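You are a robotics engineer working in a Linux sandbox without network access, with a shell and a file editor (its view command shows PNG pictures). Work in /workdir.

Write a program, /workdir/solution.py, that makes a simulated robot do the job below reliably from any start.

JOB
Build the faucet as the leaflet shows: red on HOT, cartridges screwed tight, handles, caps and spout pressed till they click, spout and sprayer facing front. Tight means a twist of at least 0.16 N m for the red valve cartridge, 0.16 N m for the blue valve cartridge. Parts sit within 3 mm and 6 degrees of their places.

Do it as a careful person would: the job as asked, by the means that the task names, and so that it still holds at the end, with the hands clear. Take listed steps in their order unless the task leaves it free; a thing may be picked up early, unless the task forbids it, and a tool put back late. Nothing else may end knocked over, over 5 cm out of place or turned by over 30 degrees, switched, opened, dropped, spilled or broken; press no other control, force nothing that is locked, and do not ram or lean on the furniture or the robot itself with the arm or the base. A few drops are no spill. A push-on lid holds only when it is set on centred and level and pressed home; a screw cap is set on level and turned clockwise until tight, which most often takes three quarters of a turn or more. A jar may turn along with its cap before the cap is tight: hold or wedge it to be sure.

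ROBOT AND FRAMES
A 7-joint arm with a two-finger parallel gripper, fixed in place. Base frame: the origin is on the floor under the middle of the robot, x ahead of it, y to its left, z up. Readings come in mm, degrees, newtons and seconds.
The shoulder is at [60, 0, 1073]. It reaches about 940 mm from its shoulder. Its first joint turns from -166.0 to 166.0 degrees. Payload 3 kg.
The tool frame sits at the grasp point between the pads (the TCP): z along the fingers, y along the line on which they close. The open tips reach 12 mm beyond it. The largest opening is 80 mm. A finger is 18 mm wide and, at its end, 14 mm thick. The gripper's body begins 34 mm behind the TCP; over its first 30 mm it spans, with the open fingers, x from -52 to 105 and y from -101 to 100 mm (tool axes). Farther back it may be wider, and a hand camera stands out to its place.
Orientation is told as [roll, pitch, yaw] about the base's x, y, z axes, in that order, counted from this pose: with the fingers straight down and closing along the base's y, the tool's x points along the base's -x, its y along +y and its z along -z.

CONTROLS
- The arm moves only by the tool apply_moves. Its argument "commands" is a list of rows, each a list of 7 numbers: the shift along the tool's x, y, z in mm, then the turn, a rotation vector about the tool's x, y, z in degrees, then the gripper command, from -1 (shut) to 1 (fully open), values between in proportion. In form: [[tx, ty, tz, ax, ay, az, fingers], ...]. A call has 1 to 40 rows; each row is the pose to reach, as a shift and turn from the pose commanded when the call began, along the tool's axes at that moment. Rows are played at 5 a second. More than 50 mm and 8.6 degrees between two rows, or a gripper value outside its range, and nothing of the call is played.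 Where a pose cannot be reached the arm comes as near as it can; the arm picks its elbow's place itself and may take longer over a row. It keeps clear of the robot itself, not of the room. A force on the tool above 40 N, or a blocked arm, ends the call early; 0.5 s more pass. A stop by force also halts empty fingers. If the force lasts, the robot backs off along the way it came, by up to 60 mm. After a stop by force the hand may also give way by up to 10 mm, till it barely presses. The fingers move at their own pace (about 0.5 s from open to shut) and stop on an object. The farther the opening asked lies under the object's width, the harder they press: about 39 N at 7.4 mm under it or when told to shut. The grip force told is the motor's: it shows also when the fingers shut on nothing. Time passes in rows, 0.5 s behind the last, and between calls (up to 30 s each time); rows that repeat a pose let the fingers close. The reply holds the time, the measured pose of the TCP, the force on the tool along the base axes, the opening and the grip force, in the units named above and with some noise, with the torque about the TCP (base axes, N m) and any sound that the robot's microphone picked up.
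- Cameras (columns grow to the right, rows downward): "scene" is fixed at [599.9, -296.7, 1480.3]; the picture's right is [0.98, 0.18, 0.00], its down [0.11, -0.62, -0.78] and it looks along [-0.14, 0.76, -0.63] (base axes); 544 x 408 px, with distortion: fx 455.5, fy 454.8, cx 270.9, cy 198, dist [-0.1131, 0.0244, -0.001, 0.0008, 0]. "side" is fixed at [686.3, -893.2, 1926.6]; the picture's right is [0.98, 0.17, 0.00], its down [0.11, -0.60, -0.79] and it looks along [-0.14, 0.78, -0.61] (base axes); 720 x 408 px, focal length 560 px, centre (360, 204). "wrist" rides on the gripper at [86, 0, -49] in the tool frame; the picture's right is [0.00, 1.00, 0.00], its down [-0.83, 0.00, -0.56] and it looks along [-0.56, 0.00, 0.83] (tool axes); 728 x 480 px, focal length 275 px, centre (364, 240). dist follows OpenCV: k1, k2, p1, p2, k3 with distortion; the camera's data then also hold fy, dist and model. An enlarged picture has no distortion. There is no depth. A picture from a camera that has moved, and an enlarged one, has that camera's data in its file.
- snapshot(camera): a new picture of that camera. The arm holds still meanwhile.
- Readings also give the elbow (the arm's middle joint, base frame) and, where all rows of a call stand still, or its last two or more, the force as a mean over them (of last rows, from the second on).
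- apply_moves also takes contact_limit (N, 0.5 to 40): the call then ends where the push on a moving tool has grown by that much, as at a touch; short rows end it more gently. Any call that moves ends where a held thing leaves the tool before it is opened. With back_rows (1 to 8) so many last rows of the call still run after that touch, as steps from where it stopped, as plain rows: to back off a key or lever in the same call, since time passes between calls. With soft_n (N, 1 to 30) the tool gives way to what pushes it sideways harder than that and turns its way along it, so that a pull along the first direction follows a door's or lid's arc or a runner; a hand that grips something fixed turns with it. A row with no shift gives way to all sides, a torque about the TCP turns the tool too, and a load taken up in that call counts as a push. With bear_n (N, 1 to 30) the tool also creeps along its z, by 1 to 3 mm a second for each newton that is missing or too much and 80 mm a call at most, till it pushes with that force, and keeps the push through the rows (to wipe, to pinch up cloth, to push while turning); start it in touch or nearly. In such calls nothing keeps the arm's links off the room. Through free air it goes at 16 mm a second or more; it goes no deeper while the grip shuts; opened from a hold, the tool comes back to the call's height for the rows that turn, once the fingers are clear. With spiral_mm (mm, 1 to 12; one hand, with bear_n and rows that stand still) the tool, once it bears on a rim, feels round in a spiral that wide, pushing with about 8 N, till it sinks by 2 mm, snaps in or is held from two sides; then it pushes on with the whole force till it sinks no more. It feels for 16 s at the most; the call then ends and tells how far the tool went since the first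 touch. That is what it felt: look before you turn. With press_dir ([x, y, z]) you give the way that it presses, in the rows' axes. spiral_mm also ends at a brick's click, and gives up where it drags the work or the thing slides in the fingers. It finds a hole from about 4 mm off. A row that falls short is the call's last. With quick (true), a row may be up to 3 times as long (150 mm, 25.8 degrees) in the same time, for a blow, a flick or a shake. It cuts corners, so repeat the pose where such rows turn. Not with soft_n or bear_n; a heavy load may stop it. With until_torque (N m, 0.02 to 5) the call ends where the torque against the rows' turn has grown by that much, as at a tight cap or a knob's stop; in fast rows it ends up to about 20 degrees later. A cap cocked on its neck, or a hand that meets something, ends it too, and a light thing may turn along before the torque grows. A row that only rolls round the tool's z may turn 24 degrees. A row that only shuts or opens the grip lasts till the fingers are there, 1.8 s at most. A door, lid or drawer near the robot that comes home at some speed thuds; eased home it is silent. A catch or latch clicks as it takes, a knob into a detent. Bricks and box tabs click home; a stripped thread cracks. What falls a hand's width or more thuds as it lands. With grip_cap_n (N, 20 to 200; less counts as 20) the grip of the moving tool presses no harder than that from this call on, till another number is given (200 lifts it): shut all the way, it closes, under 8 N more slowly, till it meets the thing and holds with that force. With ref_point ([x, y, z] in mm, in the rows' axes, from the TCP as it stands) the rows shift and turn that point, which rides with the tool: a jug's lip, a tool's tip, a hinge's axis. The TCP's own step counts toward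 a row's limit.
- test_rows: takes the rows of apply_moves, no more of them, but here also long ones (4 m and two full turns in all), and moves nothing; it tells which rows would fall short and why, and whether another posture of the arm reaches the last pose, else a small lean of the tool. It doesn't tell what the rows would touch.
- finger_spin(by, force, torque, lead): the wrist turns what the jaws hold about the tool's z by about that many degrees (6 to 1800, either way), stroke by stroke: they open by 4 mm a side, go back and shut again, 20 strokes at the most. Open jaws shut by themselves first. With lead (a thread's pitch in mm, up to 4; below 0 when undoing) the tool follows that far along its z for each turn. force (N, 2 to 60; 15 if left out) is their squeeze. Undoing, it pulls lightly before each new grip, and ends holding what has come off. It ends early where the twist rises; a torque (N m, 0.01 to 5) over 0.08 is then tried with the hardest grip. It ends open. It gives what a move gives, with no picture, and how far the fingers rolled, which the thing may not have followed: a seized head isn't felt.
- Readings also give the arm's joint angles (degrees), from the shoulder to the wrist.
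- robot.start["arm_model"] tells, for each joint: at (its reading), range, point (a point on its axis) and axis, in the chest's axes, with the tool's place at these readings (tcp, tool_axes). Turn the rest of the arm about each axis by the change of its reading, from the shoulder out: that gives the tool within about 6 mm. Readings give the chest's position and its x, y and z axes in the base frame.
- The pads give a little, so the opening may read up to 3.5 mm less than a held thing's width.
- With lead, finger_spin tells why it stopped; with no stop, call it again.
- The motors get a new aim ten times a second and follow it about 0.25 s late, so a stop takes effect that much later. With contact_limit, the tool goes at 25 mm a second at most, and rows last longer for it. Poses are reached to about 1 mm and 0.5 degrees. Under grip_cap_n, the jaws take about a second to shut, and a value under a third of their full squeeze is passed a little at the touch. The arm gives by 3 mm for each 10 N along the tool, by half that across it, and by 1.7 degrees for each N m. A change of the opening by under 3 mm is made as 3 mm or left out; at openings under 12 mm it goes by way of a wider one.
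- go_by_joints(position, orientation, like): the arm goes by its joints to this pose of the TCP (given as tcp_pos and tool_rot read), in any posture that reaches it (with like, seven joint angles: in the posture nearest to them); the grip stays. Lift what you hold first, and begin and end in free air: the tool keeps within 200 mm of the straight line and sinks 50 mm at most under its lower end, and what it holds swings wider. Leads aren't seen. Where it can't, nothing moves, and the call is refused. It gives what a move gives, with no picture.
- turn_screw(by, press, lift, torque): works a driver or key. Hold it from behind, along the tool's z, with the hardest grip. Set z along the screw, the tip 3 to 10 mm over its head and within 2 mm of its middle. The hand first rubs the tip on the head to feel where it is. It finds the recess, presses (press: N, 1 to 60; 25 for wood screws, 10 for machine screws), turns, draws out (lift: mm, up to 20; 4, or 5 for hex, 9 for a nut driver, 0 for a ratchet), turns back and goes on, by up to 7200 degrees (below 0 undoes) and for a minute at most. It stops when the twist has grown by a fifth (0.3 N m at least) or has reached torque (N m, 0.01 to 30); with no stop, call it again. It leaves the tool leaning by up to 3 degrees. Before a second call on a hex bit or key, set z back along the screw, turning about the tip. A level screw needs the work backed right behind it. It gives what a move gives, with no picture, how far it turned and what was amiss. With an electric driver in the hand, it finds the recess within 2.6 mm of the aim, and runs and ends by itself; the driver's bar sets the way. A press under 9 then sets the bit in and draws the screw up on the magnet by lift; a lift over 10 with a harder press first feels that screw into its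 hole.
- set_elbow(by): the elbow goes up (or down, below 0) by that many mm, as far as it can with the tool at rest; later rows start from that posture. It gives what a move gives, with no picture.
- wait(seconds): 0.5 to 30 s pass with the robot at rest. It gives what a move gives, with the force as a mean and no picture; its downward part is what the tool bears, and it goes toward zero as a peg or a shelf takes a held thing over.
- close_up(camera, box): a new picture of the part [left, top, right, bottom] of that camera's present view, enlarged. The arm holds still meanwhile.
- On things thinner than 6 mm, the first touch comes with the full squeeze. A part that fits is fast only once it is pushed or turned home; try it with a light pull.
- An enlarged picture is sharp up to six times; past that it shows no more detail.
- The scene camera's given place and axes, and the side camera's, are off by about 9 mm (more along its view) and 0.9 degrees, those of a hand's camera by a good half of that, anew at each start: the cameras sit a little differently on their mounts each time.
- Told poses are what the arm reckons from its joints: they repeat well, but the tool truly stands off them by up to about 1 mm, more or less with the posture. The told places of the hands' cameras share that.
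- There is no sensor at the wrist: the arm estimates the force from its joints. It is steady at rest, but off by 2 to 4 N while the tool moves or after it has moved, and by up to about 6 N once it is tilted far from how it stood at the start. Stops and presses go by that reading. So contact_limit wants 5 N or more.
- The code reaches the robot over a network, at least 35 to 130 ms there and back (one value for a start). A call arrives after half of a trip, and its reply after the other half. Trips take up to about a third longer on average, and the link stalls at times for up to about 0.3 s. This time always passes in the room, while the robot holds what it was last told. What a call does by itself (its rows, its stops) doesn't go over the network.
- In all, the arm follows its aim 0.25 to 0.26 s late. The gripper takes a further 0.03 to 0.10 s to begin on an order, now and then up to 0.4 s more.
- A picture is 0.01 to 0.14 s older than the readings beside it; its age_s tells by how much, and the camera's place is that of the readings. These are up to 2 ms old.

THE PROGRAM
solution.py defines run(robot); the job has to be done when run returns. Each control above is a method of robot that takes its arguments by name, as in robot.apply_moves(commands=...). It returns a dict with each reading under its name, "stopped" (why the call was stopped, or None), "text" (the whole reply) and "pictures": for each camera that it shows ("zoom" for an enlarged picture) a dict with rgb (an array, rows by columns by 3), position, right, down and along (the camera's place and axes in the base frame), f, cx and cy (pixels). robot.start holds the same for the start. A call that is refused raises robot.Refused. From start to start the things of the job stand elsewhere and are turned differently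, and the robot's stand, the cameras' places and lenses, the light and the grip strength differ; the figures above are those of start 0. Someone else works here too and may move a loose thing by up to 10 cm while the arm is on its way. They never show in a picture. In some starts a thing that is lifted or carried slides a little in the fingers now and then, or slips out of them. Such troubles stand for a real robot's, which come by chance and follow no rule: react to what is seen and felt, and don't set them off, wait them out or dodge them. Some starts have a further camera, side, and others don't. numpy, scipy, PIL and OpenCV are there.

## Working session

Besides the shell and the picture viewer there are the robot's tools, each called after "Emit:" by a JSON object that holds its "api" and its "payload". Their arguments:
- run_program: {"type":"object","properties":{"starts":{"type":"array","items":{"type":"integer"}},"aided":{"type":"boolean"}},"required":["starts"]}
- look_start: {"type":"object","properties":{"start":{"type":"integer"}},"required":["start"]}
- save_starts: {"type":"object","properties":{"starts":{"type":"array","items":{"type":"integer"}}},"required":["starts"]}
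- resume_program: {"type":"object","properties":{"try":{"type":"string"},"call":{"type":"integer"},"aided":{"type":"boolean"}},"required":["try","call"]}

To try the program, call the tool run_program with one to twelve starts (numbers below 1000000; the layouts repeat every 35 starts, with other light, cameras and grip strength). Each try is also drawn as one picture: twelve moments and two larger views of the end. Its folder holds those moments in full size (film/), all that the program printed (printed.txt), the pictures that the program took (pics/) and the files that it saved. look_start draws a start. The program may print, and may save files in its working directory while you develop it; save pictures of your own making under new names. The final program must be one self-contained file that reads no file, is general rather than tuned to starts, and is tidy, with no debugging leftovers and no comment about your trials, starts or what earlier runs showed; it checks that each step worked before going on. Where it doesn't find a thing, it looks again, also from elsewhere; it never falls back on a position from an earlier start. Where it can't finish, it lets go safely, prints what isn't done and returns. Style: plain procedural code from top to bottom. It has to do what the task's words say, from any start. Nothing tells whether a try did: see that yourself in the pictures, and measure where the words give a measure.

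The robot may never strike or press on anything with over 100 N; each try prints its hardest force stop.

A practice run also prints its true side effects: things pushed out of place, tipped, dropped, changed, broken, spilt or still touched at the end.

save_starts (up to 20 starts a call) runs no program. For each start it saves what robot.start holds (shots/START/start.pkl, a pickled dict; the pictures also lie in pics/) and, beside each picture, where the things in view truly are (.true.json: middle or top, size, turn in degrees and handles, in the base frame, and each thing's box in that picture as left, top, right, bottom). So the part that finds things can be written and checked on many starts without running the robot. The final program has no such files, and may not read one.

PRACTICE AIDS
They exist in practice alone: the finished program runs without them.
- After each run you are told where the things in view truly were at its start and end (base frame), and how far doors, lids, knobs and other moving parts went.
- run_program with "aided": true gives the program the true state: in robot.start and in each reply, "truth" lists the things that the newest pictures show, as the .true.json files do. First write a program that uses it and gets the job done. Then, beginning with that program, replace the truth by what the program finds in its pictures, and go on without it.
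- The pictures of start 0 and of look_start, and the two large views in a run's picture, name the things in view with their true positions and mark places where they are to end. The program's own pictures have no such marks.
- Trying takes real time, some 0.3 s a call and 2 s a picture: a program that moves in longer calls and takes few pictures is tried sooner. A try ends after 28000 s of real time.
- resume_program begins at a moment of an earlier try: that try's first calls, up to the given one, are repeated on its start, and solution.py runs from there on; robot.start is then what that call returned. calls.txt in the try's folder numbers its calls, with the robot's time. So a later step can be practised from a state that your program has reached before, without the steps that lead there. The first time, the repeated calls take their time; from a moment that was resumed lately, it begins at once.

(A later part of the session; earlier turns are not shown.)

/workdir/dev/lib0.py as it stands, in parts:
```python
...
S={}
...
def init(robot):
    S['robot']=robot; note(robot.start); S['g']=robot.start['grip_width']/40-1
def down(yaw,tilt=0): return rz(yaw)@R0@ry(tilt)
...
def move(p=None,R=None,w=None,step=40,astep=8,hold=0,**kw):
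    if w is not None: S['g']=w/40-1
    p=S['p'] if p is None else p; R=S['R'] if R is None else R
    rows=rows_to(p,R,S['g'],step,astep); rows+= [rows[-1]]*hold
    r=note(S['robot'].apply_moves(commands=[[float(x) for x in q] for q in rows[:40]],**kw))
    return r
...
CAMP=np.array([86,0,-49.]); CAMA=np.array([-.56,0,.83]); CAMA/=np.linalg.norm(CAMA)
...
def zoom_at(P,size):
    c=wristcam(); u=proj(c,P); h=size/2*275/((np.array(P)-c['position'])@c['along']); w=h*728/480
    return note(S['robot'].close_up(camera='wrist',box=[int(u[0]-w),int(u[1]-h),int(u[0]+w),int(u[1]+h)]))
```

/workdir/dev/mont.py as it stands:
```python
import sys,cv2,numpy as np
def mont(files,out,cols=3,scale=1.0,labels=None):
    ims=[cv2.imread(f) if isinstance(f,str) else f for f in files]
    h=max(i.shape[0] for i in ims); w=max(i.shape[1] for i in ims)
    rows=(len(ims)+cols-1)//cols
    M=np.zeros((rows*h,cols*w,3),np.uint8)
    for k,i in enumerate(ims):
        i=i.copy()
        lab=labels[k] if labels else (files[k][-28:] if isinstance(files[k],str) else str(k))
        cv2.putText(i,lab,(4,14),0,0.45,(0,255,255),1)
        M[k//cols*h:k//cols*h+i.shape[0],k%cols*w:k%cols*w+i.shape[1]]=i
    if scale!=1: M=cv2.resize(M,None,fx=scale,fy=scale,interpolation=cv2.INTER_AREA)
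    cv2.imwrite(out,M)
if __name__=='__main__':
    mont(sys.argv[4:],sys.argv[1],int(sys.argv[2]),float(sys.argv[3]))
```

View /tmp/m.png

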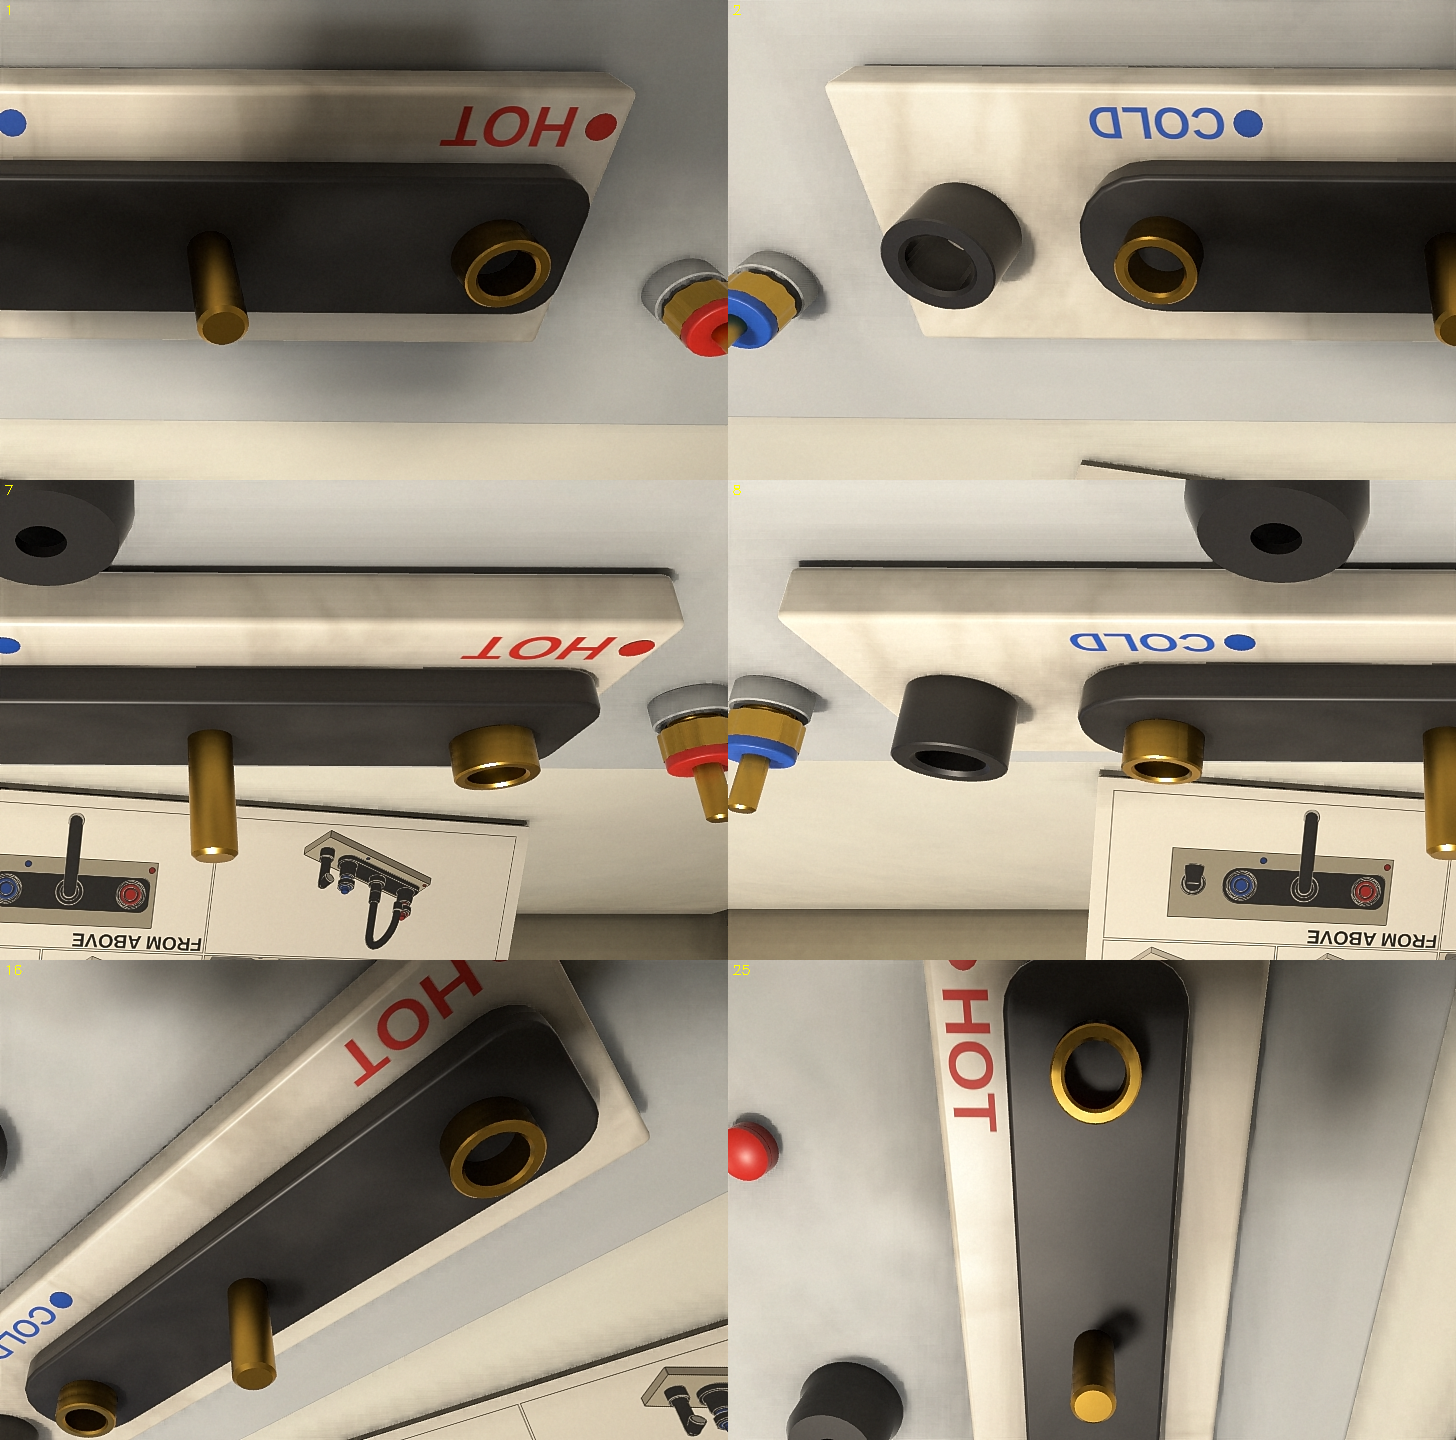

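```bash
cd /workdir; cat > dev/ba0.py <<'E'
import pickle,numpy as np,cv2
from scipy.optimize import least_squares
from scipy.spatial.transform import Rotation as Rot
D=pickle.load(open('runs/005_start0/D.pkl','rb'))
def ray(p,u):
    d=p['along']+p['right']*(u[0]-p['cx'])/p['f']+p['down']*(u[1]-p['cy'])/p['f']; return p['position'],d/np.linalg.norm(d)
def tri(obs):
    A=np.zeros((3,3));b=np.zeros(3)
    for i,u in obs:
        c,d=ray(D[i]['pic'],u); P=np.eye(3)-np.outer(d,d); A+=P;b+=P@c
    return np.linalg.solve(A,b)
Rb=Rot.from_euler('z',-46,degrees=True).as_matrix()
for n,o in dict(hot=[(1,(507,270)),(7,(495,292)),(16,(498,198)),(25,(368,113))],post=[(1,(224,327)),(7,(215,375)),(16,(255,417)),(25,(365,446))],rd=[(1,(600,127)),(7,(636,168))],bd=[(2,(519,123)),(8,(511,162)),(16,(61,339))],cold=[(2,(428,268)),(8,(434,289)),(16,(86,458))],holder=[(2,(209,258)),(8,(220,279))]).items():
    print(n,(Rb.T@(tri(o)-[549,473,752])).round(1))
d=D[0];p=d['pic']; print(d['R'].T@(p['position']-d['p']), d['R'].T@p['along'],d['R'].T@p['right'],p['f'])
for s in range(0,35,4):
    st=pickle.load(open(f'shots/{s}/start.pkl','rb')); p=st['wrist'] if 'wrist' in st else st['pictures']['wrist']
    R=Rot.from_euler('xyz',st['tool_rot'],degrees=True).as_matrix()@np.diag([-1,1,-1.])
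    print(s,(R.T@(p['position']-st['tcp_pos'])).round(1),(R.T@p['along']).round(3),p['f'],p['cx'],p['cy'],p['rgb'].shape,p.get('dist'),st['pictures']['scene']['rgb'].shape,st['pictures']['scene']['position'],st['pictures']['scene'].get('model'))
E
python3 dev/ba0.py
```

```text
hot [-133.4    1.1   49.3]
post [-34.6   0.6  79.2]
rd [-164.   -39.5   23.3]
bd [ 33.3 -40.6  22.4]
cold [63.5 -0.2 49.5]
holder [136.8  -3.   47.4]
[ 85.72037501   0.25680683 -49.100523  ] [-0.56372544  0.00116834  0.82599922] [ 1.04739214e-03  9.99983234e-01 -7.45300238e-04] 274.6
0 [ 85.8   0.4 -49.2] [-0.563  0.002  0.827] 274.6 364.0 240.0 (480, 728, 3) None (408, 544, 3) [ 599.9 -296.7 1480.3] radial
4 [ 85.6   0.2 -49. ] [-0.562  0.002  0.827] 274.6 364.0 240.0 (480, 728, 3) None (408, 544, 3) [ 388.3 -491.3 1565. ] radial
8 [ 86.6   0.  -49.1] [-0.563  0.     0.827] 274.6 364.0 240.0 (480, 728, 3) None (408, 544, 3) [  71.9  404.4 1583.9] radial
12 [ 85.7   0.3 -49.2] [-0.562 -0.     0.827] 274.6 364.0 240.0 (480, 728, 3) None (408, 544, 3) [ 437.6 -169.6 1544.8] radial
16 [ 85.7   0.1 -49.1] [-0.561  0.     0.828] 274.6 364.0 240.0 (480, 728, 3) None (408, 544, 3) [ 943.  -392.2 1716.4] radial
20 [ 85.9   0.  -49.1] [-0.561 -0.     0.828] 274.6 364.0 240.0 (480, 728, 3) None (408, 544, 3) [ 131.7 -828.5 1375.7] radial
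24 [ 86.4   0.3 -49.3] [-0.562 -0.     0.827] 274.6 364.0 240.0 (480, 728, 3) None (408, 544, 3) [-109.9 -668.5 1419.1] radial
28 [ 86.2  -0.6 -49. ] [-0.562 -0.001  0.828] 274.6 364.0 240.0 (480, 728, 3) None (408, 544, 3) [ 322.5 -249.3 1415.5] radial
32 [ 86.3  -0.3 -49.3] [-0.562  0.001  0.827] 274.6 364.0 240.0 (480, 728, 3) None (408, 544, 3) [ 751.2 -364.  1495.4] radial
```

```bash
cd /workdir; cat > dev/vis.py <<'E'
import numpy as np, cv2
from scipy.spatial.transform import Rotation as Rot
DARK, RED, BLUE, BRASS, PLAIN = range(5)
CAL = np.zeros(6)

def unit(v):
    return v / np.linalg.norm(v, axis=-1, keepdims=True)

def turn(v):
    return Rot.from_rotvec(v).as_matrix()

def make_view(pic):
    lg = np.log(pic['rgb'].astype(np.float32) + 16)
    tints = np.dstack([-lg.mean(2), lg[..., 0] - lg[..., 1], lg[..., 2] - lg[..., 0], lg[..., 1] - lg[..., 2]])
    axes = np.array([pic['right'], pic['down'], pic['along']], float)
    return dict(rgb=pic['rgb'], tints=tints, place=np.array(pic['position'], float), axes=axes, f=pic['f'], mid=np.array([pic['cx'], pic['cy']]), blurred={})

def camera(view, cal=None):
    cal = CAL if cal is None else cal
    return view['place'] + cal[:3] @ view['axes'], turn(cal[3:]) @ view['axes']

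def project(view, pts, cal=None):
    eye, axes = camera(view, cal)
    q = (pts - eye) @ axes.T
    depth = np.maximum(q[..., 2], 1.0)
    return q[..., :2] / depth[..., None] * view['f'] + view['mid'], depth

def solid(profile, at=(0, 0, 0), axis=(0, 0, 1)):
    prof = np.array(profile, float)
    z = unit(np.array(axis, float))
    x = np.array([1., 0, 0])
    lo = prof[:, 1].min() - 1
    size = (int((prof[:, 1].max() - lo + 2) * 4), int((prof[:, 0].max() + 2) * 4))
    fill = np.zeros(size, np.uint8)
    cv2.fillPoly(fill, [np.round((prof[:, :2] - [0, lo]) * 4).astype(np.int32)], 1)
    fill = cv2.erode(fill, np.ones((3, 3), np.uint8))
    return dict(prof=prof, at=np.array(at, float), axes=np.array([x, np.cross(z, x), z]), fill=fill, lo=lo)

def solid_edges(s, eye):
    eye = s['axes'] @ (eye - s['at'])
    rz, tint = s['prof'][:, :2], s['prof'][:-1, 2].astype(int)
    seg = np.diff(rz, axis=0)
    length = np.linalg.norm(seg, axis=1)
    seg = seg / length[:, None]
    nrm = seg[:, ::-1] * [1, -1]
    rho, phi = np.hypot(eye[0], eye[1]), np.arctan2(eye[1], eye[0])
    out = []
    for i in range(len(seg)):
        r, z = rz[i]
        if i and r > 0:
            a = np.linspace(0, 2 * np.pi, int(16 + 2 * round(r)), endpoint=False)
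            c, sn, o = np.cos(a), np.sin(a), np.zeros_like(a)
            front = [nrm[k, 0] * (rho * np.cos(a - phi) - r) + nrm[k, 1] * (eye[2] - z) > 0 for k in (i - 1, i)]
            convex = seg[i - 1, 0] * seg[i, 1] - seg[i - 1, 1] * seg[i, 0] > 0
            for k, sign in ((0, 1), (1, -1)):
                j = i - 1 + k
                keep = front[k] & np.where(front[1 - k], tint[i] != tint[i - 1], convex)
                away = sign * np.c_[seg[j, 0] * c, seg[j, 0] * sn, seg[j, 1] + o]
                out.append(np.c_[r * c, r * sn, z + o, -sn, c, o, away, o + tint[j], keep])
        if abs(nrm[i, 0]) > 0.3 and length[i] > 1.9:
            n = max(1, int(length[i] / 2 + 0.3))
            rr, zz = (rz[i] + np.outer((np.arange(n) + 0.5) / n * length[i], seg[i])).T
            cosine = (rr - nrm[i, 1] * (eye[2] - zz) / nrm[i, 0]) / rho
            for sign in (1, -1):
                a = phi + sign * np.arccos(np.clip(cosine, -1, 1))
                c, sn, o = np.cos(a), np.sin(a), np.zeros_like(a)
                out.append(np.c_[rr * c, rr * sn, zz, seg[i, 0] * c, seg[i, 0] * sn, seg[i, 1] + o,
                                 nrm[i, 0] * c, nrm[i, 0] * sn, nrm[i, 1] + o, o + tint[i], (abs(cosine) < 1) & (nrm[i, 0] > 0)])
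    out = np.vstack(out)
    out[:, :9] = (out[:, :9].reshape(-1, 3, 3) @ s['axes']).reshape(-1, 9)
    out[:, :3] += s['at']
    return out

STEPS = np.r_[np.arange(1, 12, 0.75), np.arange(12, 70, 2.0)]
def hidden(shape, pts, eye):
    rays = pts[:, None] + unit(eye - pts)[:, None] * STEPS[:, None]
    hit = np.zeros(len(pts), bool)
    for s in shape:
        q = (rays - s['at']) @ s['axes'].T
        i = np.clip((q[..., 2] - s['lo']) * 4 + 0.5, 0, s['fill'].shape[0] - 1).astype(int)
        j = np.minimum(np.hypot(q[..., 0], q[..., 1]) * 4 + 0.5, s['fill'].shape[1] - 1).astype(int)
        hit |= s['fill'][i, j].any(1)
    return hit

def edges(shape, pos, rot, view, cal=None, cull=True):
    eye = rot.T @ (camera(view, cal)[0] - pos)
    e = np.vstack([solid_edges(s, eye) for s in shape])
    keep = (e[:, 10] > 0) & (e[:, 9] != PLAIN)
    if cull:
        keep[keep] = ~hidden(shape, e[keep, :3], eye)
    pts = e[:, :3] @ rot.T + pos
    px, depth = project(view, pts, cal)
    along = unit(project(view, pts + 0.05 * e[:, 3:6] @ rot.T, cal)[0] - px + 1e-9)
    normal = along[:, ::-1] * [1, -1]
    normal *= np.sign((normal * (project(view, pts + 0.05 * e[:, 6:9] @ rot.T, cal)[0] - px)).sum(1))[:, None]
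    h, w = view['tints'].shape[:2]
    keep &= (px > 3).all(1) & (px < [w - 4, h - 4]).all(1) & (depth > 20)
    return pts, px, normal, depth / view['f'], e[:, 9].astype(int), keep

def search(view, px, normal, mm, tint, reach):
    step = max(0.7, reach / np.median(mm) / 10)
    level = int(round(np.log2(max(step, 1.0))))
    if level not in view['blurred']:
        view['blurred'][level] = cv2.GaussianBlur(view['tints'], (0, 0), 0.7 * 2 ** level)
    n = max(3, int(reach / np.median(mm) / step))
    s = np.arange(-n - 2, n + 3) * step
    at = (px[:, None] - 0.5 + normal[:, None] * s[:, None]).astype(np.float32)
    v = cv2.remap(view['blurred'][level], at[..., 0], at[..., 1], cv2.INTER_LINEAR, borderMode=cv2.BORDER_REPLICATE)
    v = v[np.arange(len(px)), :, tint]
    drop = v[:, :-2] - v[:, 2:]
    peak = (drop[:, 1:-1] >= drop[:, :-2]) & (drop[:, 1:-1] >= drop[:, 2:])
    merit = np.minimum(drop[:, 1:-1], 0.25 + 0.2 * drop[:, 1:-1]) * peak * np.exp(-0.7 * (s[2:-2] / s[-3]) ** 2)
    k = merit.argmax(1) + 1
    rows = np.arange(len(px))
    a, b, c = drop[rows, k - 1], drop[rows, k], drop[rows, k + 1]
    shift = s[k + 1] + step * np.clip(0.5 * (a - c) / np.minimum(a - 2 * b + c, -1e-6), -1, 1)
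    return shift, np.clip((b - 0.03) / 0.12, 0, 1) * (merit.max(1) > 0)

def draw(shape,pos,rot,view,cal=None,img=None):
    img=view['rgb'][...,::-1].copy() if img is None else img
    pts,px,nr,mm,t,k=edges(shape,pos,rot,view,cal)
    for u,n,c in zip(px[k],nr[k],t[k]):
        cv2.circle(img,tuple(np.round((u-0.5)*8).astype(int)),9,[(0,255,0),(255,255,0),(0,255,255),(255,0,255)][c],-1,cv2.LINE_AA,3)
    return img
E
cat > dev/geo.py <<'E'
import sys; sys.path.insert(0,'/workdir/dev')
from vis import *
def geofit(model,x0,views,sig,reaches=(6,4,3,2,1.5,1,0.7,0.5,0.5),verbose=True):
    """model(x,i)->(shape,pos,rot,cal) for view i"""
    x=np.array(x0,float); sig=np.array(sig,float)
    for reach in reaches:
        Js=[];rs=[];ws=[];vi=[]
        for i,v in enumerate(views):
            sh,p,R,cal=model(x,i)
            pts,px,nr,mm,t,k=edges(sh,p,R,v,cal)
            if k.sum()<5: continue
            s,w=search(v,px[k],nr[k],mm[k],t[k],reach)
            J=np.zeros((k.sum(),len(x)))
            for j in range(len(x)):
                if sig[j]==0: continue
                h=sig[j]*1e-4; y=x.copy(); y[j]+=h
                sh2,p2,R2,c2=model(y,i)
                px2=edges(sh2,p2,R2,v,c2,cull=False)[1]
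                if len(px2)!=len(px): continue
                J[:,j]=((px2[k]-px[k])*nr[k]).sum(1)*mm[k]/h
            Js.append(J);rs.append(s*mm[k]);ws.append(w);vi.append(np.full(len(w),i))
        J=np.vstack(Js)*sig;r=np.concatenate(rs);w0=np.concatenate(ws);vi=np.concatenate(vi)
        d=np.zeros(len(x)); off=(x-x0)/np.where(sig>0,sig,1)
        for it in range(8):
            e=r-J@d; w=w0/(1+(e/(reach*0.3))**2)**2/0.5**2
            d=np.linalg.solve((J.T*w)@J+np.eye(len(x)),(J.T*w)@r-off)
        x+=d*sig
        if verbose: print(reach,'med',np.median(abs(e[w0>.5])).round(3),'frac',((abs(e)<0.3)&(w0>.5)).mean().round(2))
    return x
E
cat > dev/ba1.py <<'E'
from geo import *
from mont import mont
import pickle
np.set_printoptions(suppress=True,precision=2,linewidth=150)
D=pickle.load(open('runs/005_start0/D.pkl','rb'))
print(np.array([d['R'].T@(d['pic']['position']-d['p']) for d in D[:33:3]]))
V=[make_view(d['pic']) for d in D if d['tag'][0]=='z']
def body(g):
    hx,cx,px,ox,sr,si,sz,pr,pz,orr,oi,oz,rx,bx,dy,dr,dz,kz=g
    seat=lambda x: solid([(0,kz,PLAIN),(sr,kz,BRASS),(sr,sz-.7,BRASS),(sr-.7,sz,BRASS),(si+.7,sz,BRASS),(si,sz-.7,PLAIN),(si,kz+1,PLAIN),(0,kz+1,PLAIN)],(x,0,0))
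    dot=lambda x,c: solid([(0,dz-1,PLAIN),(dr+1,dz-1,PLAIN),(dr+1,dz,PLAIN),(dr,dz,c),(0,dz,c)],(x,dy,0))
    return [seat(hx),seat(cx),solid([(0,kz,PLAIN),(pr,kz,BRASS),(pr,pz-1,BRASS),(pr-1,pz,BRASS),(0,pz,BRASS)],(px,0,0)),
      solid([(0,dz,DARK),(orr,dz,DARK),(orr,oz-.7,DARK),(orr-.7,oz,DARK),(0,oz,DARK)],(ox,0,0)),dot(rx,RED),dot(bx,BLUE)]
g0=[-135,65,-35,140,14,10,49,7,80,19,10,48,-165,35,-41,6,22,36]
x0=np.r_[549,473,752,np.radians(-46),np.zeros(6),g0]
sig=np.r_[3,3,3,.02,5,5,5,.01,.01,.01,[2,2,0,2,1,1,2,1,0,1,0,2,2,2,2,1,2,2]]
def model(x,i): return body(x[10:]),x[:3],turn([0,0,x[3]]),x[4:10]
x=geofit(model,x0,V,sig,(8,6,4,3,2,1.5,1,.7,.7))
print(x[:3],np.degrees(x[3]),x[4:7],np.degrees(x[7:10]));print(dict(zip('hx,cx,px,ox,sr,si,sz,pr,pz,orr,oi,oz,rx,bx,dy,dr,dz,kz'.split(','),x[10:].round(2).tolist())))
sh,p,R,cal=model(x,0)
mont([draw(sh,p,R,V[i],cal) for i in (0,1,4,10)],'/tmp/m.png',2,1)
E
PYTHONPATH=dev python3 dev/ba1.py
```

```text
Traceback (most recent call last):
  File "/workdir/dev/ba1.py", line 1, in <module>
    from geo import *
  File "/workdir/dev/geo.py", line 2, in <module>
    from vis import *
  File "/workdir/dev/vis.py", line 1, in <module>
    import numpy as np, cv2
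ModuleNotFoundError: No module named 'cv2'
```

View /tmp/m.png

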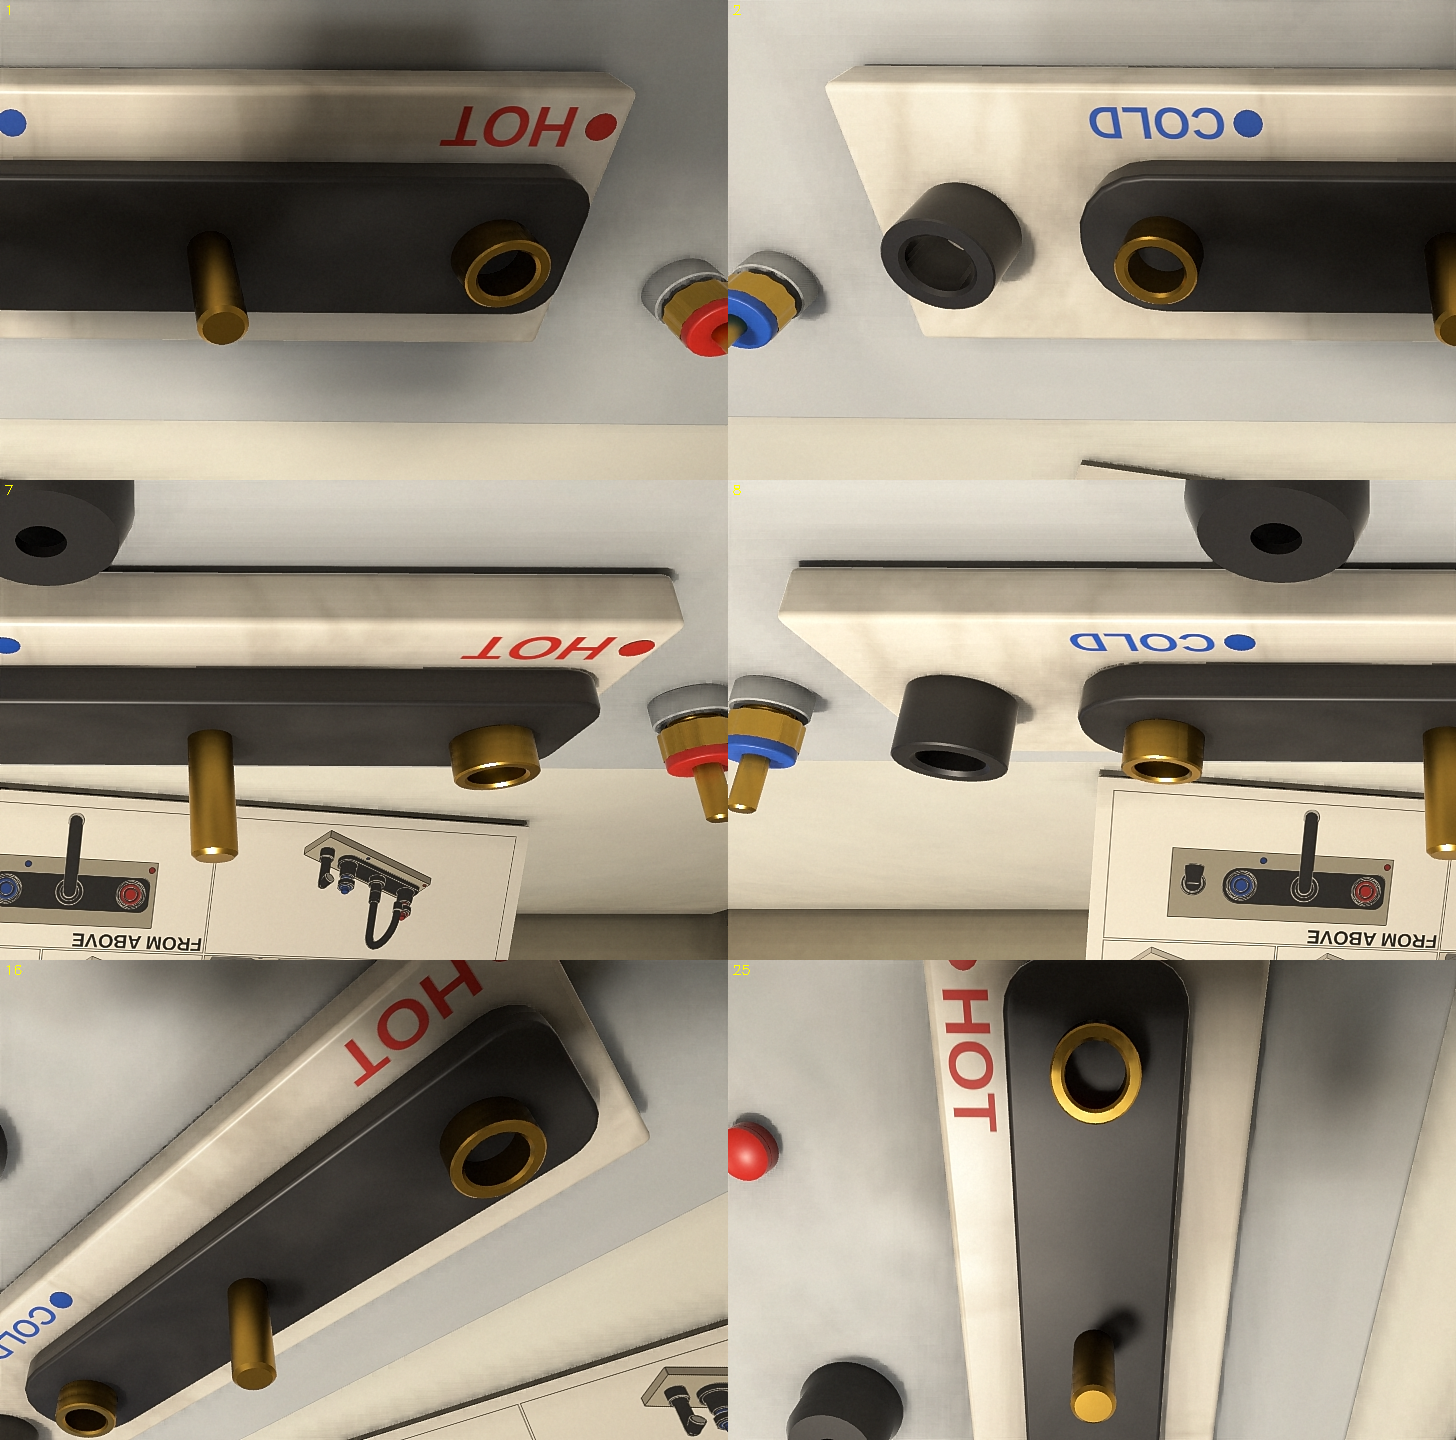

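```bash
cd /workdir; time python3 dev/ba1.py
```

```text
[[ 85.72   0.26 -49.1 ]
 [ 85.54   0.16 -48.73]
 [ 85.97   0.16 -48.92]
 [ 85.65  -0.11 -49.07]
 [ 85.87  -0.4  -48.82]
 [ 85.99   0.24 -49.1 ]
 [ 86.5    0.22 -49.06]
 [ 86.2    0.14 -49.22]
 [ 86.13   0.36 -48.85]
 [ 85.7    0.34 -49.46]
 [ 85.4    0.08 -49.24]]
8 med 0.195 frac 0.67
6 med 0.169 frac 0.73
4 med 0.153 frac 0.73
3 med 0.157 frac 0.74
2 med 0.156 frac 0.74
1.5 med 0.152 frac 0.75
1 med 0.147 frac 0.76
0.7 med 0.144 frac 0.76
0.7 med 0.144 frac 0.76
[549.41 473.46 751.99] -46.17665465985703 [ 1.52  0.87 -4.02] [-0.22  0.3   0.17]
{'hx': -134.87, 'cx': 64.61, 'px': -35.0, 'ox': 139.52, 'sr': 13.67, 'si': 9.69, 'sz': 51.04, 'pr': 7.66, 'pz': 80.0, 'orr': 18.72, 'oi': 10.0, 'oz': 48.49, 'rx': -165.88, 'bx': 33.6, 'dy': -41.72, 'dr': 4.85, 'dz': 22.75, 'kz': 36.77}
real	0m23.627s
user	0m23.917s
sys	0m0.487s
```

```bash
cd /workdir; cat >> dev/lib0.py <<'E'
import builtins
LOG=open('log.txt','w')
def print(*a,**k):
    builtins.print(*a,**k,file=LOG); LOG.flush()
def show(r,tag=''):
    ex=[l for l in r['text'].split('\n') if l.split(':')[0] not in ('clock','tcp_pos','tool_rot','contact_force','torque','grip_width','finger_force','elbow','chest position','chest axes','joint angles','mean force',"joints allow a turn about the tool's z of")]
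    print(tag,'t',r['clock'],'p',r['tcp_pos'],r['tool_rot'],'F',r['contact_force'],'T',r['torque'],'w',r['grip_width'],r['finger_force'],'j7',r['joint angles'][6],'|',r['stopped'],ex)
E
cat > dev/e3.py <<'E'
def run(robot):
    init(robot)
    T={t['name']:t for t in S['truth']}
    b=T['faucet body']; yaw=b['yaw']+90
    D=[]
    move(S['p']+[0,0,20],down(yaw))
    for n,size,dys,dist in [('red index cap',50,(0,-50,50),200),('red ringed handle',70,(0,-40,30),200),('spout collar',70,(0,-30,20),200),('valve cover',70,(0,-50,50),200),('blue valve cartridge',80,(0,-20,30),220),('side sprayer',150,(0,-50,35),270),('gooseneck spout',280,(40,70,95),330)]:
        P=np.array(T[n]['centre'])
        for dy,tilt in [(dys[0],0),(dys[0],-32),(dys[1],-25),(dys[2],-25)]:
            R=down(yaw+dy,tilt)
            if n[0]=='g' and tilt==0: R=down(yaw+dy,-10)
            p=P-R@(CAMP+CAMA*dist)+[0,0,30]
            if np.linalg.norm(p-S['p'])>250: move(S['p']+[0,0,1030-S['p'][2]]); move([p[0],p[1],1030],R)
            r=move(p,R,hold=2); show(r,n)
            D.append(dict(tag=n,pic=zoom_at(P,size)['pictures']['zoom'],T=T[n]))
    pickle.dump(D,open('D.pkl','wb'))
E
cat dev/lib0.py dev/e3.py > solution.py
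```

```text
(no output)
```

Emit:
{"api": "run_program", "payload": {"starts": [0], "aided": true}}

```text
start 0: the program ran to its end; ended at 80 s after 61 calls; force stops 0; side effects: none; picture: runs/006_start0/film.png
truly, at the start (base frame, mm): faucet body middle [549.0, 473.0, 792.0], turned -46.0 degrees; valve cover middle [240.0, 472.0, 764.0], turned 133.0 degrees; valve cover middle [477.0, 382.0, 770.0], turned -149.0 degrees; spout collar middle [243.0, 610.0, 761.0], turned 36.0 degrees; side sprayer middle [822.0, 264.0, 808.0], turned -46.0 degrees; red valve cartridge middle [412.0, 674.0, 778.0], turned -46.0 degrees; red ringed handle middle [303.0, 549.0, 771.0], turned -46.0 degrees; red index cap middle [383.0, 455.0, 759.0], turned 20.0 degrees; blue valve cartridge middle [744.0, 327.0, 778.0], turned -46.0 degrees; blue ringed handle middle [614.0, 224.0, 771.0], turned -46.0 degrees; blue index cap middle [554.0, 258.0, 759.0], turned -126.0 degrees; gooseneck spout middle [320.0, 739.0, 860.0], turned -46.0 degrees; gray kit board middle [520.0, 445.0, 763.0], turned -46.0 degrees
truly, at the end (base frame, mm): faucet body middle [549.0, 473.0, 792.0], turned -46.0 degrees; valve cover middle [240.0, 472.0, 764.0], turned 133.0 degrees; valve cover middle [477.0, 382.0, 770.0], turned -149.0 degrees; spout collar middle [243.0, 610.0, 761.0], turned 36.0 degrees; side sprayer middle [822.0, 264.0, 808.0], turned -46.0 degrees; red valve cartridge middle [412.0, 674.0, 778.0], turned -46.0 degrees; red ringed handle middle [303.0, 549.0, 771.0], turned -46.0 degrees; red index cap middle [383.0, 455.0, 759.0], turned 20.0 degrees; blue valve cartridge middle [744.0, 327.0, 778.0], turned -46.0 degrees; blue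 ringed handle middle [614.0, 224.0, 771.0], turned -46.0 degrees; blue index cap middle [554.0, 258.0, 759.0], turned -126.0 degrees; gooseneck spout middle [320.0, 739.0, 860.0], turned -46.0 degrees; gray kit board middle [520.0, 445.0, 763.0], turned -46.0 degrees; faucet leaflet middle [732.0, 714.0, 873.0], turned -58.0 degrees
```

```bash
cd /workdir; d=$(ls -d runs/* | tail -1); grep -v "None \[\]" $d/log.txt | cut -c1-300;  python3 - <<E
import pickle,sys,cv2
sys.path.insert(0,'dev')
from mont import mont
D=pickle.load(open('$d/D.pkl','rb'))
ix=[1,5,9,13,17,21,22,23,25,26,27,24]
mont([D[i]['pic']['rgb'][::-1,::-1,::-1][:,124:604].copy() for i in ix],'/tmp/m.png',4,0.9,labels=[str(i) for i in ix])
E
```

```text
(no output)
```

View /tmp/m.png

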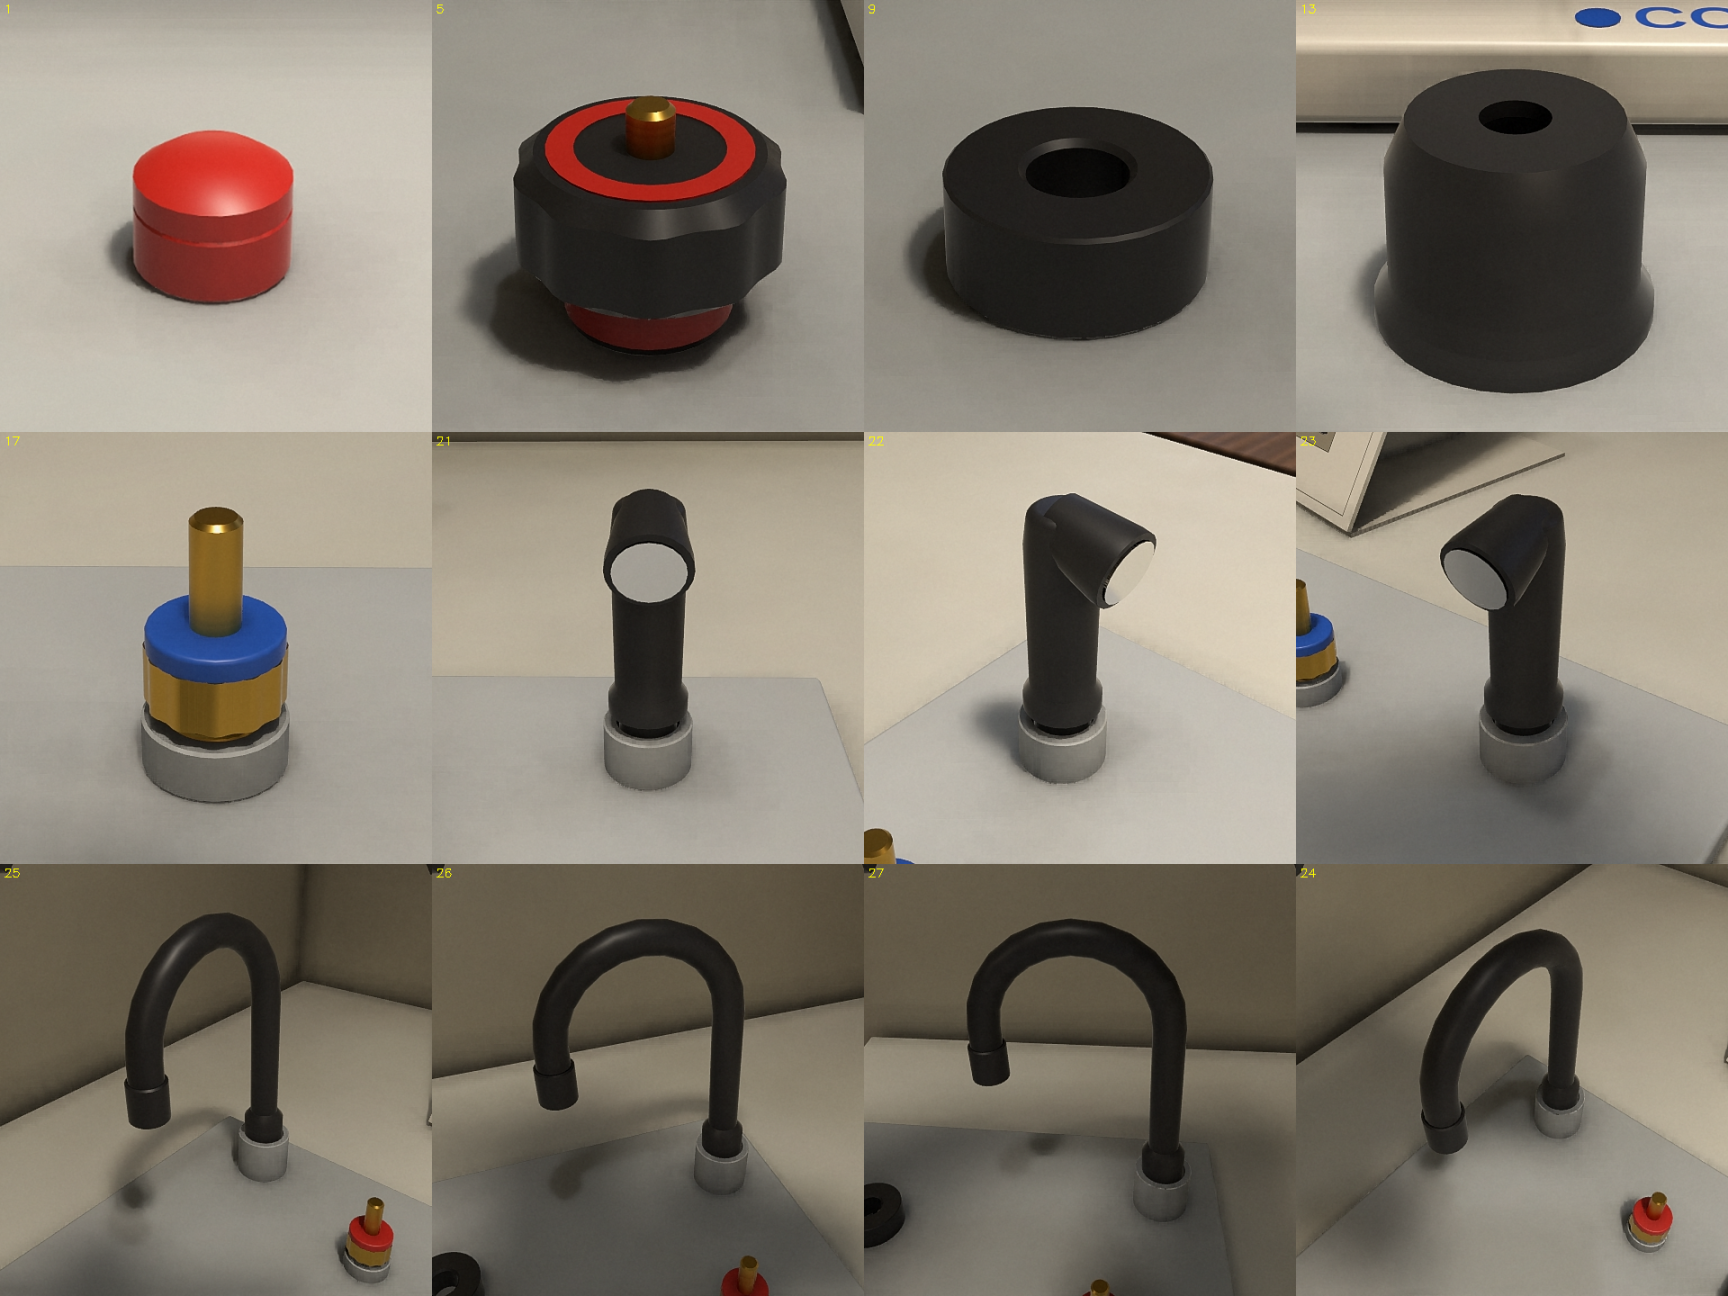

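```bash
cd /workdir; cat > dev/ba2.py <<'E'
from geo import *
from mont import mont
import pickle,sys
np.set_printoptions(suppress=True,precision=2,linewidth=150)
D=pickle.load(open('runs/006_start0/D.pkl','rb'))
cal=np.r_[1.52,0.87,-4.02,np.radians([-0.22,0.3,0.17])]
def cap(g): return [solid([(0,0,RED),(g[0],0,RED),(g[0],g[1],RED),(g[0]*.7,g[2],RED),(g[0]*.35,g[3],RED),(0,g[4],RED)])]
def handle(g): return [solid([(0,0,DARK),(g[0],0,DARK),(g[0],g[1],RED),(g[0],g[2],DARK),(g[3],g[4],DARK),(g[3],g[5],DARK),(g[6],g[7],DARK),(g[8],g[7],RED),(g[9],g[7],DARK),(g[10],g[7],BRASS),(g[10],g[11]-1,BRASS),(g[10]-1,g[11],BRASS),(0,g[11],BRASS)])]
def collar(g): return [solid([(0,0,DARK),(g[0],0,DARK),(g[0],g[1]-.6,DARK),(g[0]-.6,g[1],DARK),(0,g[1],DARK)])]
def cover(g): return [solid([(0,0,DARK),(g[0],0,DARK),(g[0],g[1],DARK),(g[2],g[3],DARK),(g[4],g[5],DARK),(g[6],g[7],DARK),(0,g[7],DARK)])]
def cart(g): return [solid([(0,0,PLAIN),(9.5,0,PLAIN),(9.5,g[1],PLAIN),(g[0],g[1],BRASS),(g[0],g[2],PLAIN),(g[3],g[2],BLUE),(g[3],g[4]-.7,BLUE),(g[3]-.7,g[4],BLUE),(g[5],g[4],BRASS),(g[5],g[6]-1,BRASS),(g[5]-1,g[6],BRASS),(0,g[6],BRASS)])]
def spr(g):
    a=np.radians(g[9])
    return [solid([(0,0,PLAIN),(10,0,PLAIN),(10,g[0],PLAIN),(g[1],g[0],DARK),(g[1],g[2],DARK),(g[3],g[4],DARK),(g[5],g[6]-4,DARK),(g[5]-3,g[6],DARK),(0,g[6],DARK)]),
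     solid([(0,0,DARK),(g[10],0,DARK),(g[11],g[12],DARK),(g[13],g[12],PLAIN),(0,g[12],PLAIN)],(0,g[7],g[8]),(0,-np.cos(a),-np.sin(a)))]
def spout(g):
    hub,hz,tr,zc,Rr,zn,nr,nl=g
    sh=[solid([(0,0,PLAIN),(hub,0,PLAIN),(hub,36,DARK),(hub,hz,DARK),(tr,hz+4,DARK),(tr,zc,PLAIN),(0,zc,PLAIN)]),
        solid([(0,zn,DARK),(nr,zn,DARK),(nr,zn+nl,DARK),(tr,zn+nl,DARK),(tr,zc,PLAIN),(0,zc,PLAIN)],(0,-2*Rr,0))]
    A=np.linspace(0,np.pi,13); P=np.c_[0*A,-Rr+Rr*np.cos(A),zc+Rr*np.sin(A)]
    for a,b in zip(P,P[1:]):
        L=np.linalg.norm(b-a); sh.append(solid([(0,0,PLAIN),(tr,0,DARK),(tr,L,PLAIN),(0,L,PLAIN)],a,b-a))
    return sh
M={'red index cap':(cap,[9.5,10.5,12.5,13.6,14],0),'red ringed handle':(handle,[13.5,1.5,6,21.5,14,27,18,31,16.5,12,3.8,39],0),'spout collar':(collar,[22,18],0),
'valve cover':(cover,[22,2.5,20,7,19.5,29,16.5,36],0),'blue valve cartridge':(cart,[13.7,15,27,13.5,32,5,53],0),
'side sprayer':(spr,[24,13.5,30,11.5,36,12,110,0,99,25,11,15,27,13],1),'gooseneck spout':(spout,[14,46,10,150,60,100,12,22],2)}
ims=[]
for n,(f,g0,kind) in M.items():
    if len(sys.argv)>1 and not any(a in n for a in sys.argv[1:]): continue
    ds=[d for d in D if d['tag']==n]; V=[make_view(d['pic']) for d in ds]; T=ds[0]['T']
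    Rz=turn([0,0,np.radians(T['yaw'])])
    p=np.array(T['centre'])+Rz@[0,[0,8,63][kind],0]; p[2]=752
    x0=np.r_[p,0,0,0,g0]; sig=np.r_[3,3,0,[0,.02,.05][kind],[0,.02,.02][kind],[0,.05,.05][kind],np.full(len(g0),[1.5,4,6][kind])]
    def model(x,i): return f(x[6:]),x[:3],Rz@turn(x[3:6]),cal
    x=geofit(model,x0,V,sig,[(3,2,1.5,1,.7,.7),(8,6,4,3,2,1.5,1,.7),(20,15,10,8,6,4,3,2,1.5,1)][kind],verbose=False)
    print(n,Rz.T@(x[:3]-T['centre']),np.degrees(x[3:6]),x[6:])
    sh,p,R,c=model(x,0)
    ims+= [draw(sh,p,R,V[i],cal)[::-1,::-1][:,124:604].copy() for i in ([1] if kind==0 else [1,2,3])]
mont(ims,'/tmp/m.png',4,0.9)
E
time python3 dev/ba2.py
```

```text
red index cap [ 0.66  0.7  -7.  ] [0. 0. 0.] [ 9.27 12.52 14.58 13.6  14.  ]
red ringed handle [ -0.26   0.56 -19.  ] [0. 0. 0.] [13.13  1.18  7.77 21.96 14.87 26.97 18.55 31.77 16.5  12.31  4.07 39.38]
spout collar [ 0.71  0.88 -9.  ] [0. 0. 0.] [21.77 18.42]
valve cover [ -0.31  -0.25 -18.  ] [0. 0. 0.] [23.54  2.89 21.38  7.   21.32 28.65 16.5  37.35]
blue valve cartridge [ -0.52   1.   -26.  ] [0. 0. 0.] [13.4  14.71 26.44 13.32 31.17  4.85 53.5 ]
side sprayer [  0.02   8.43 -56.  ] [ 0.05  0.01 -0.23] [ 23.52  14.8   32.77  12.38  35.98  13.36 107.94   1.55 103.01  15.84  10.69  14.64  30.95  12.02]
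gooseneck spout [   0.16   62.48 -108.  ] [ 2.6  -0.03 -0.48] [ 14.78  51.1   10.12 151.37  57.91 113.36  12.23  24.14]
real	0m8.494s
user	0m8.454s
sys	0m0.171s
```

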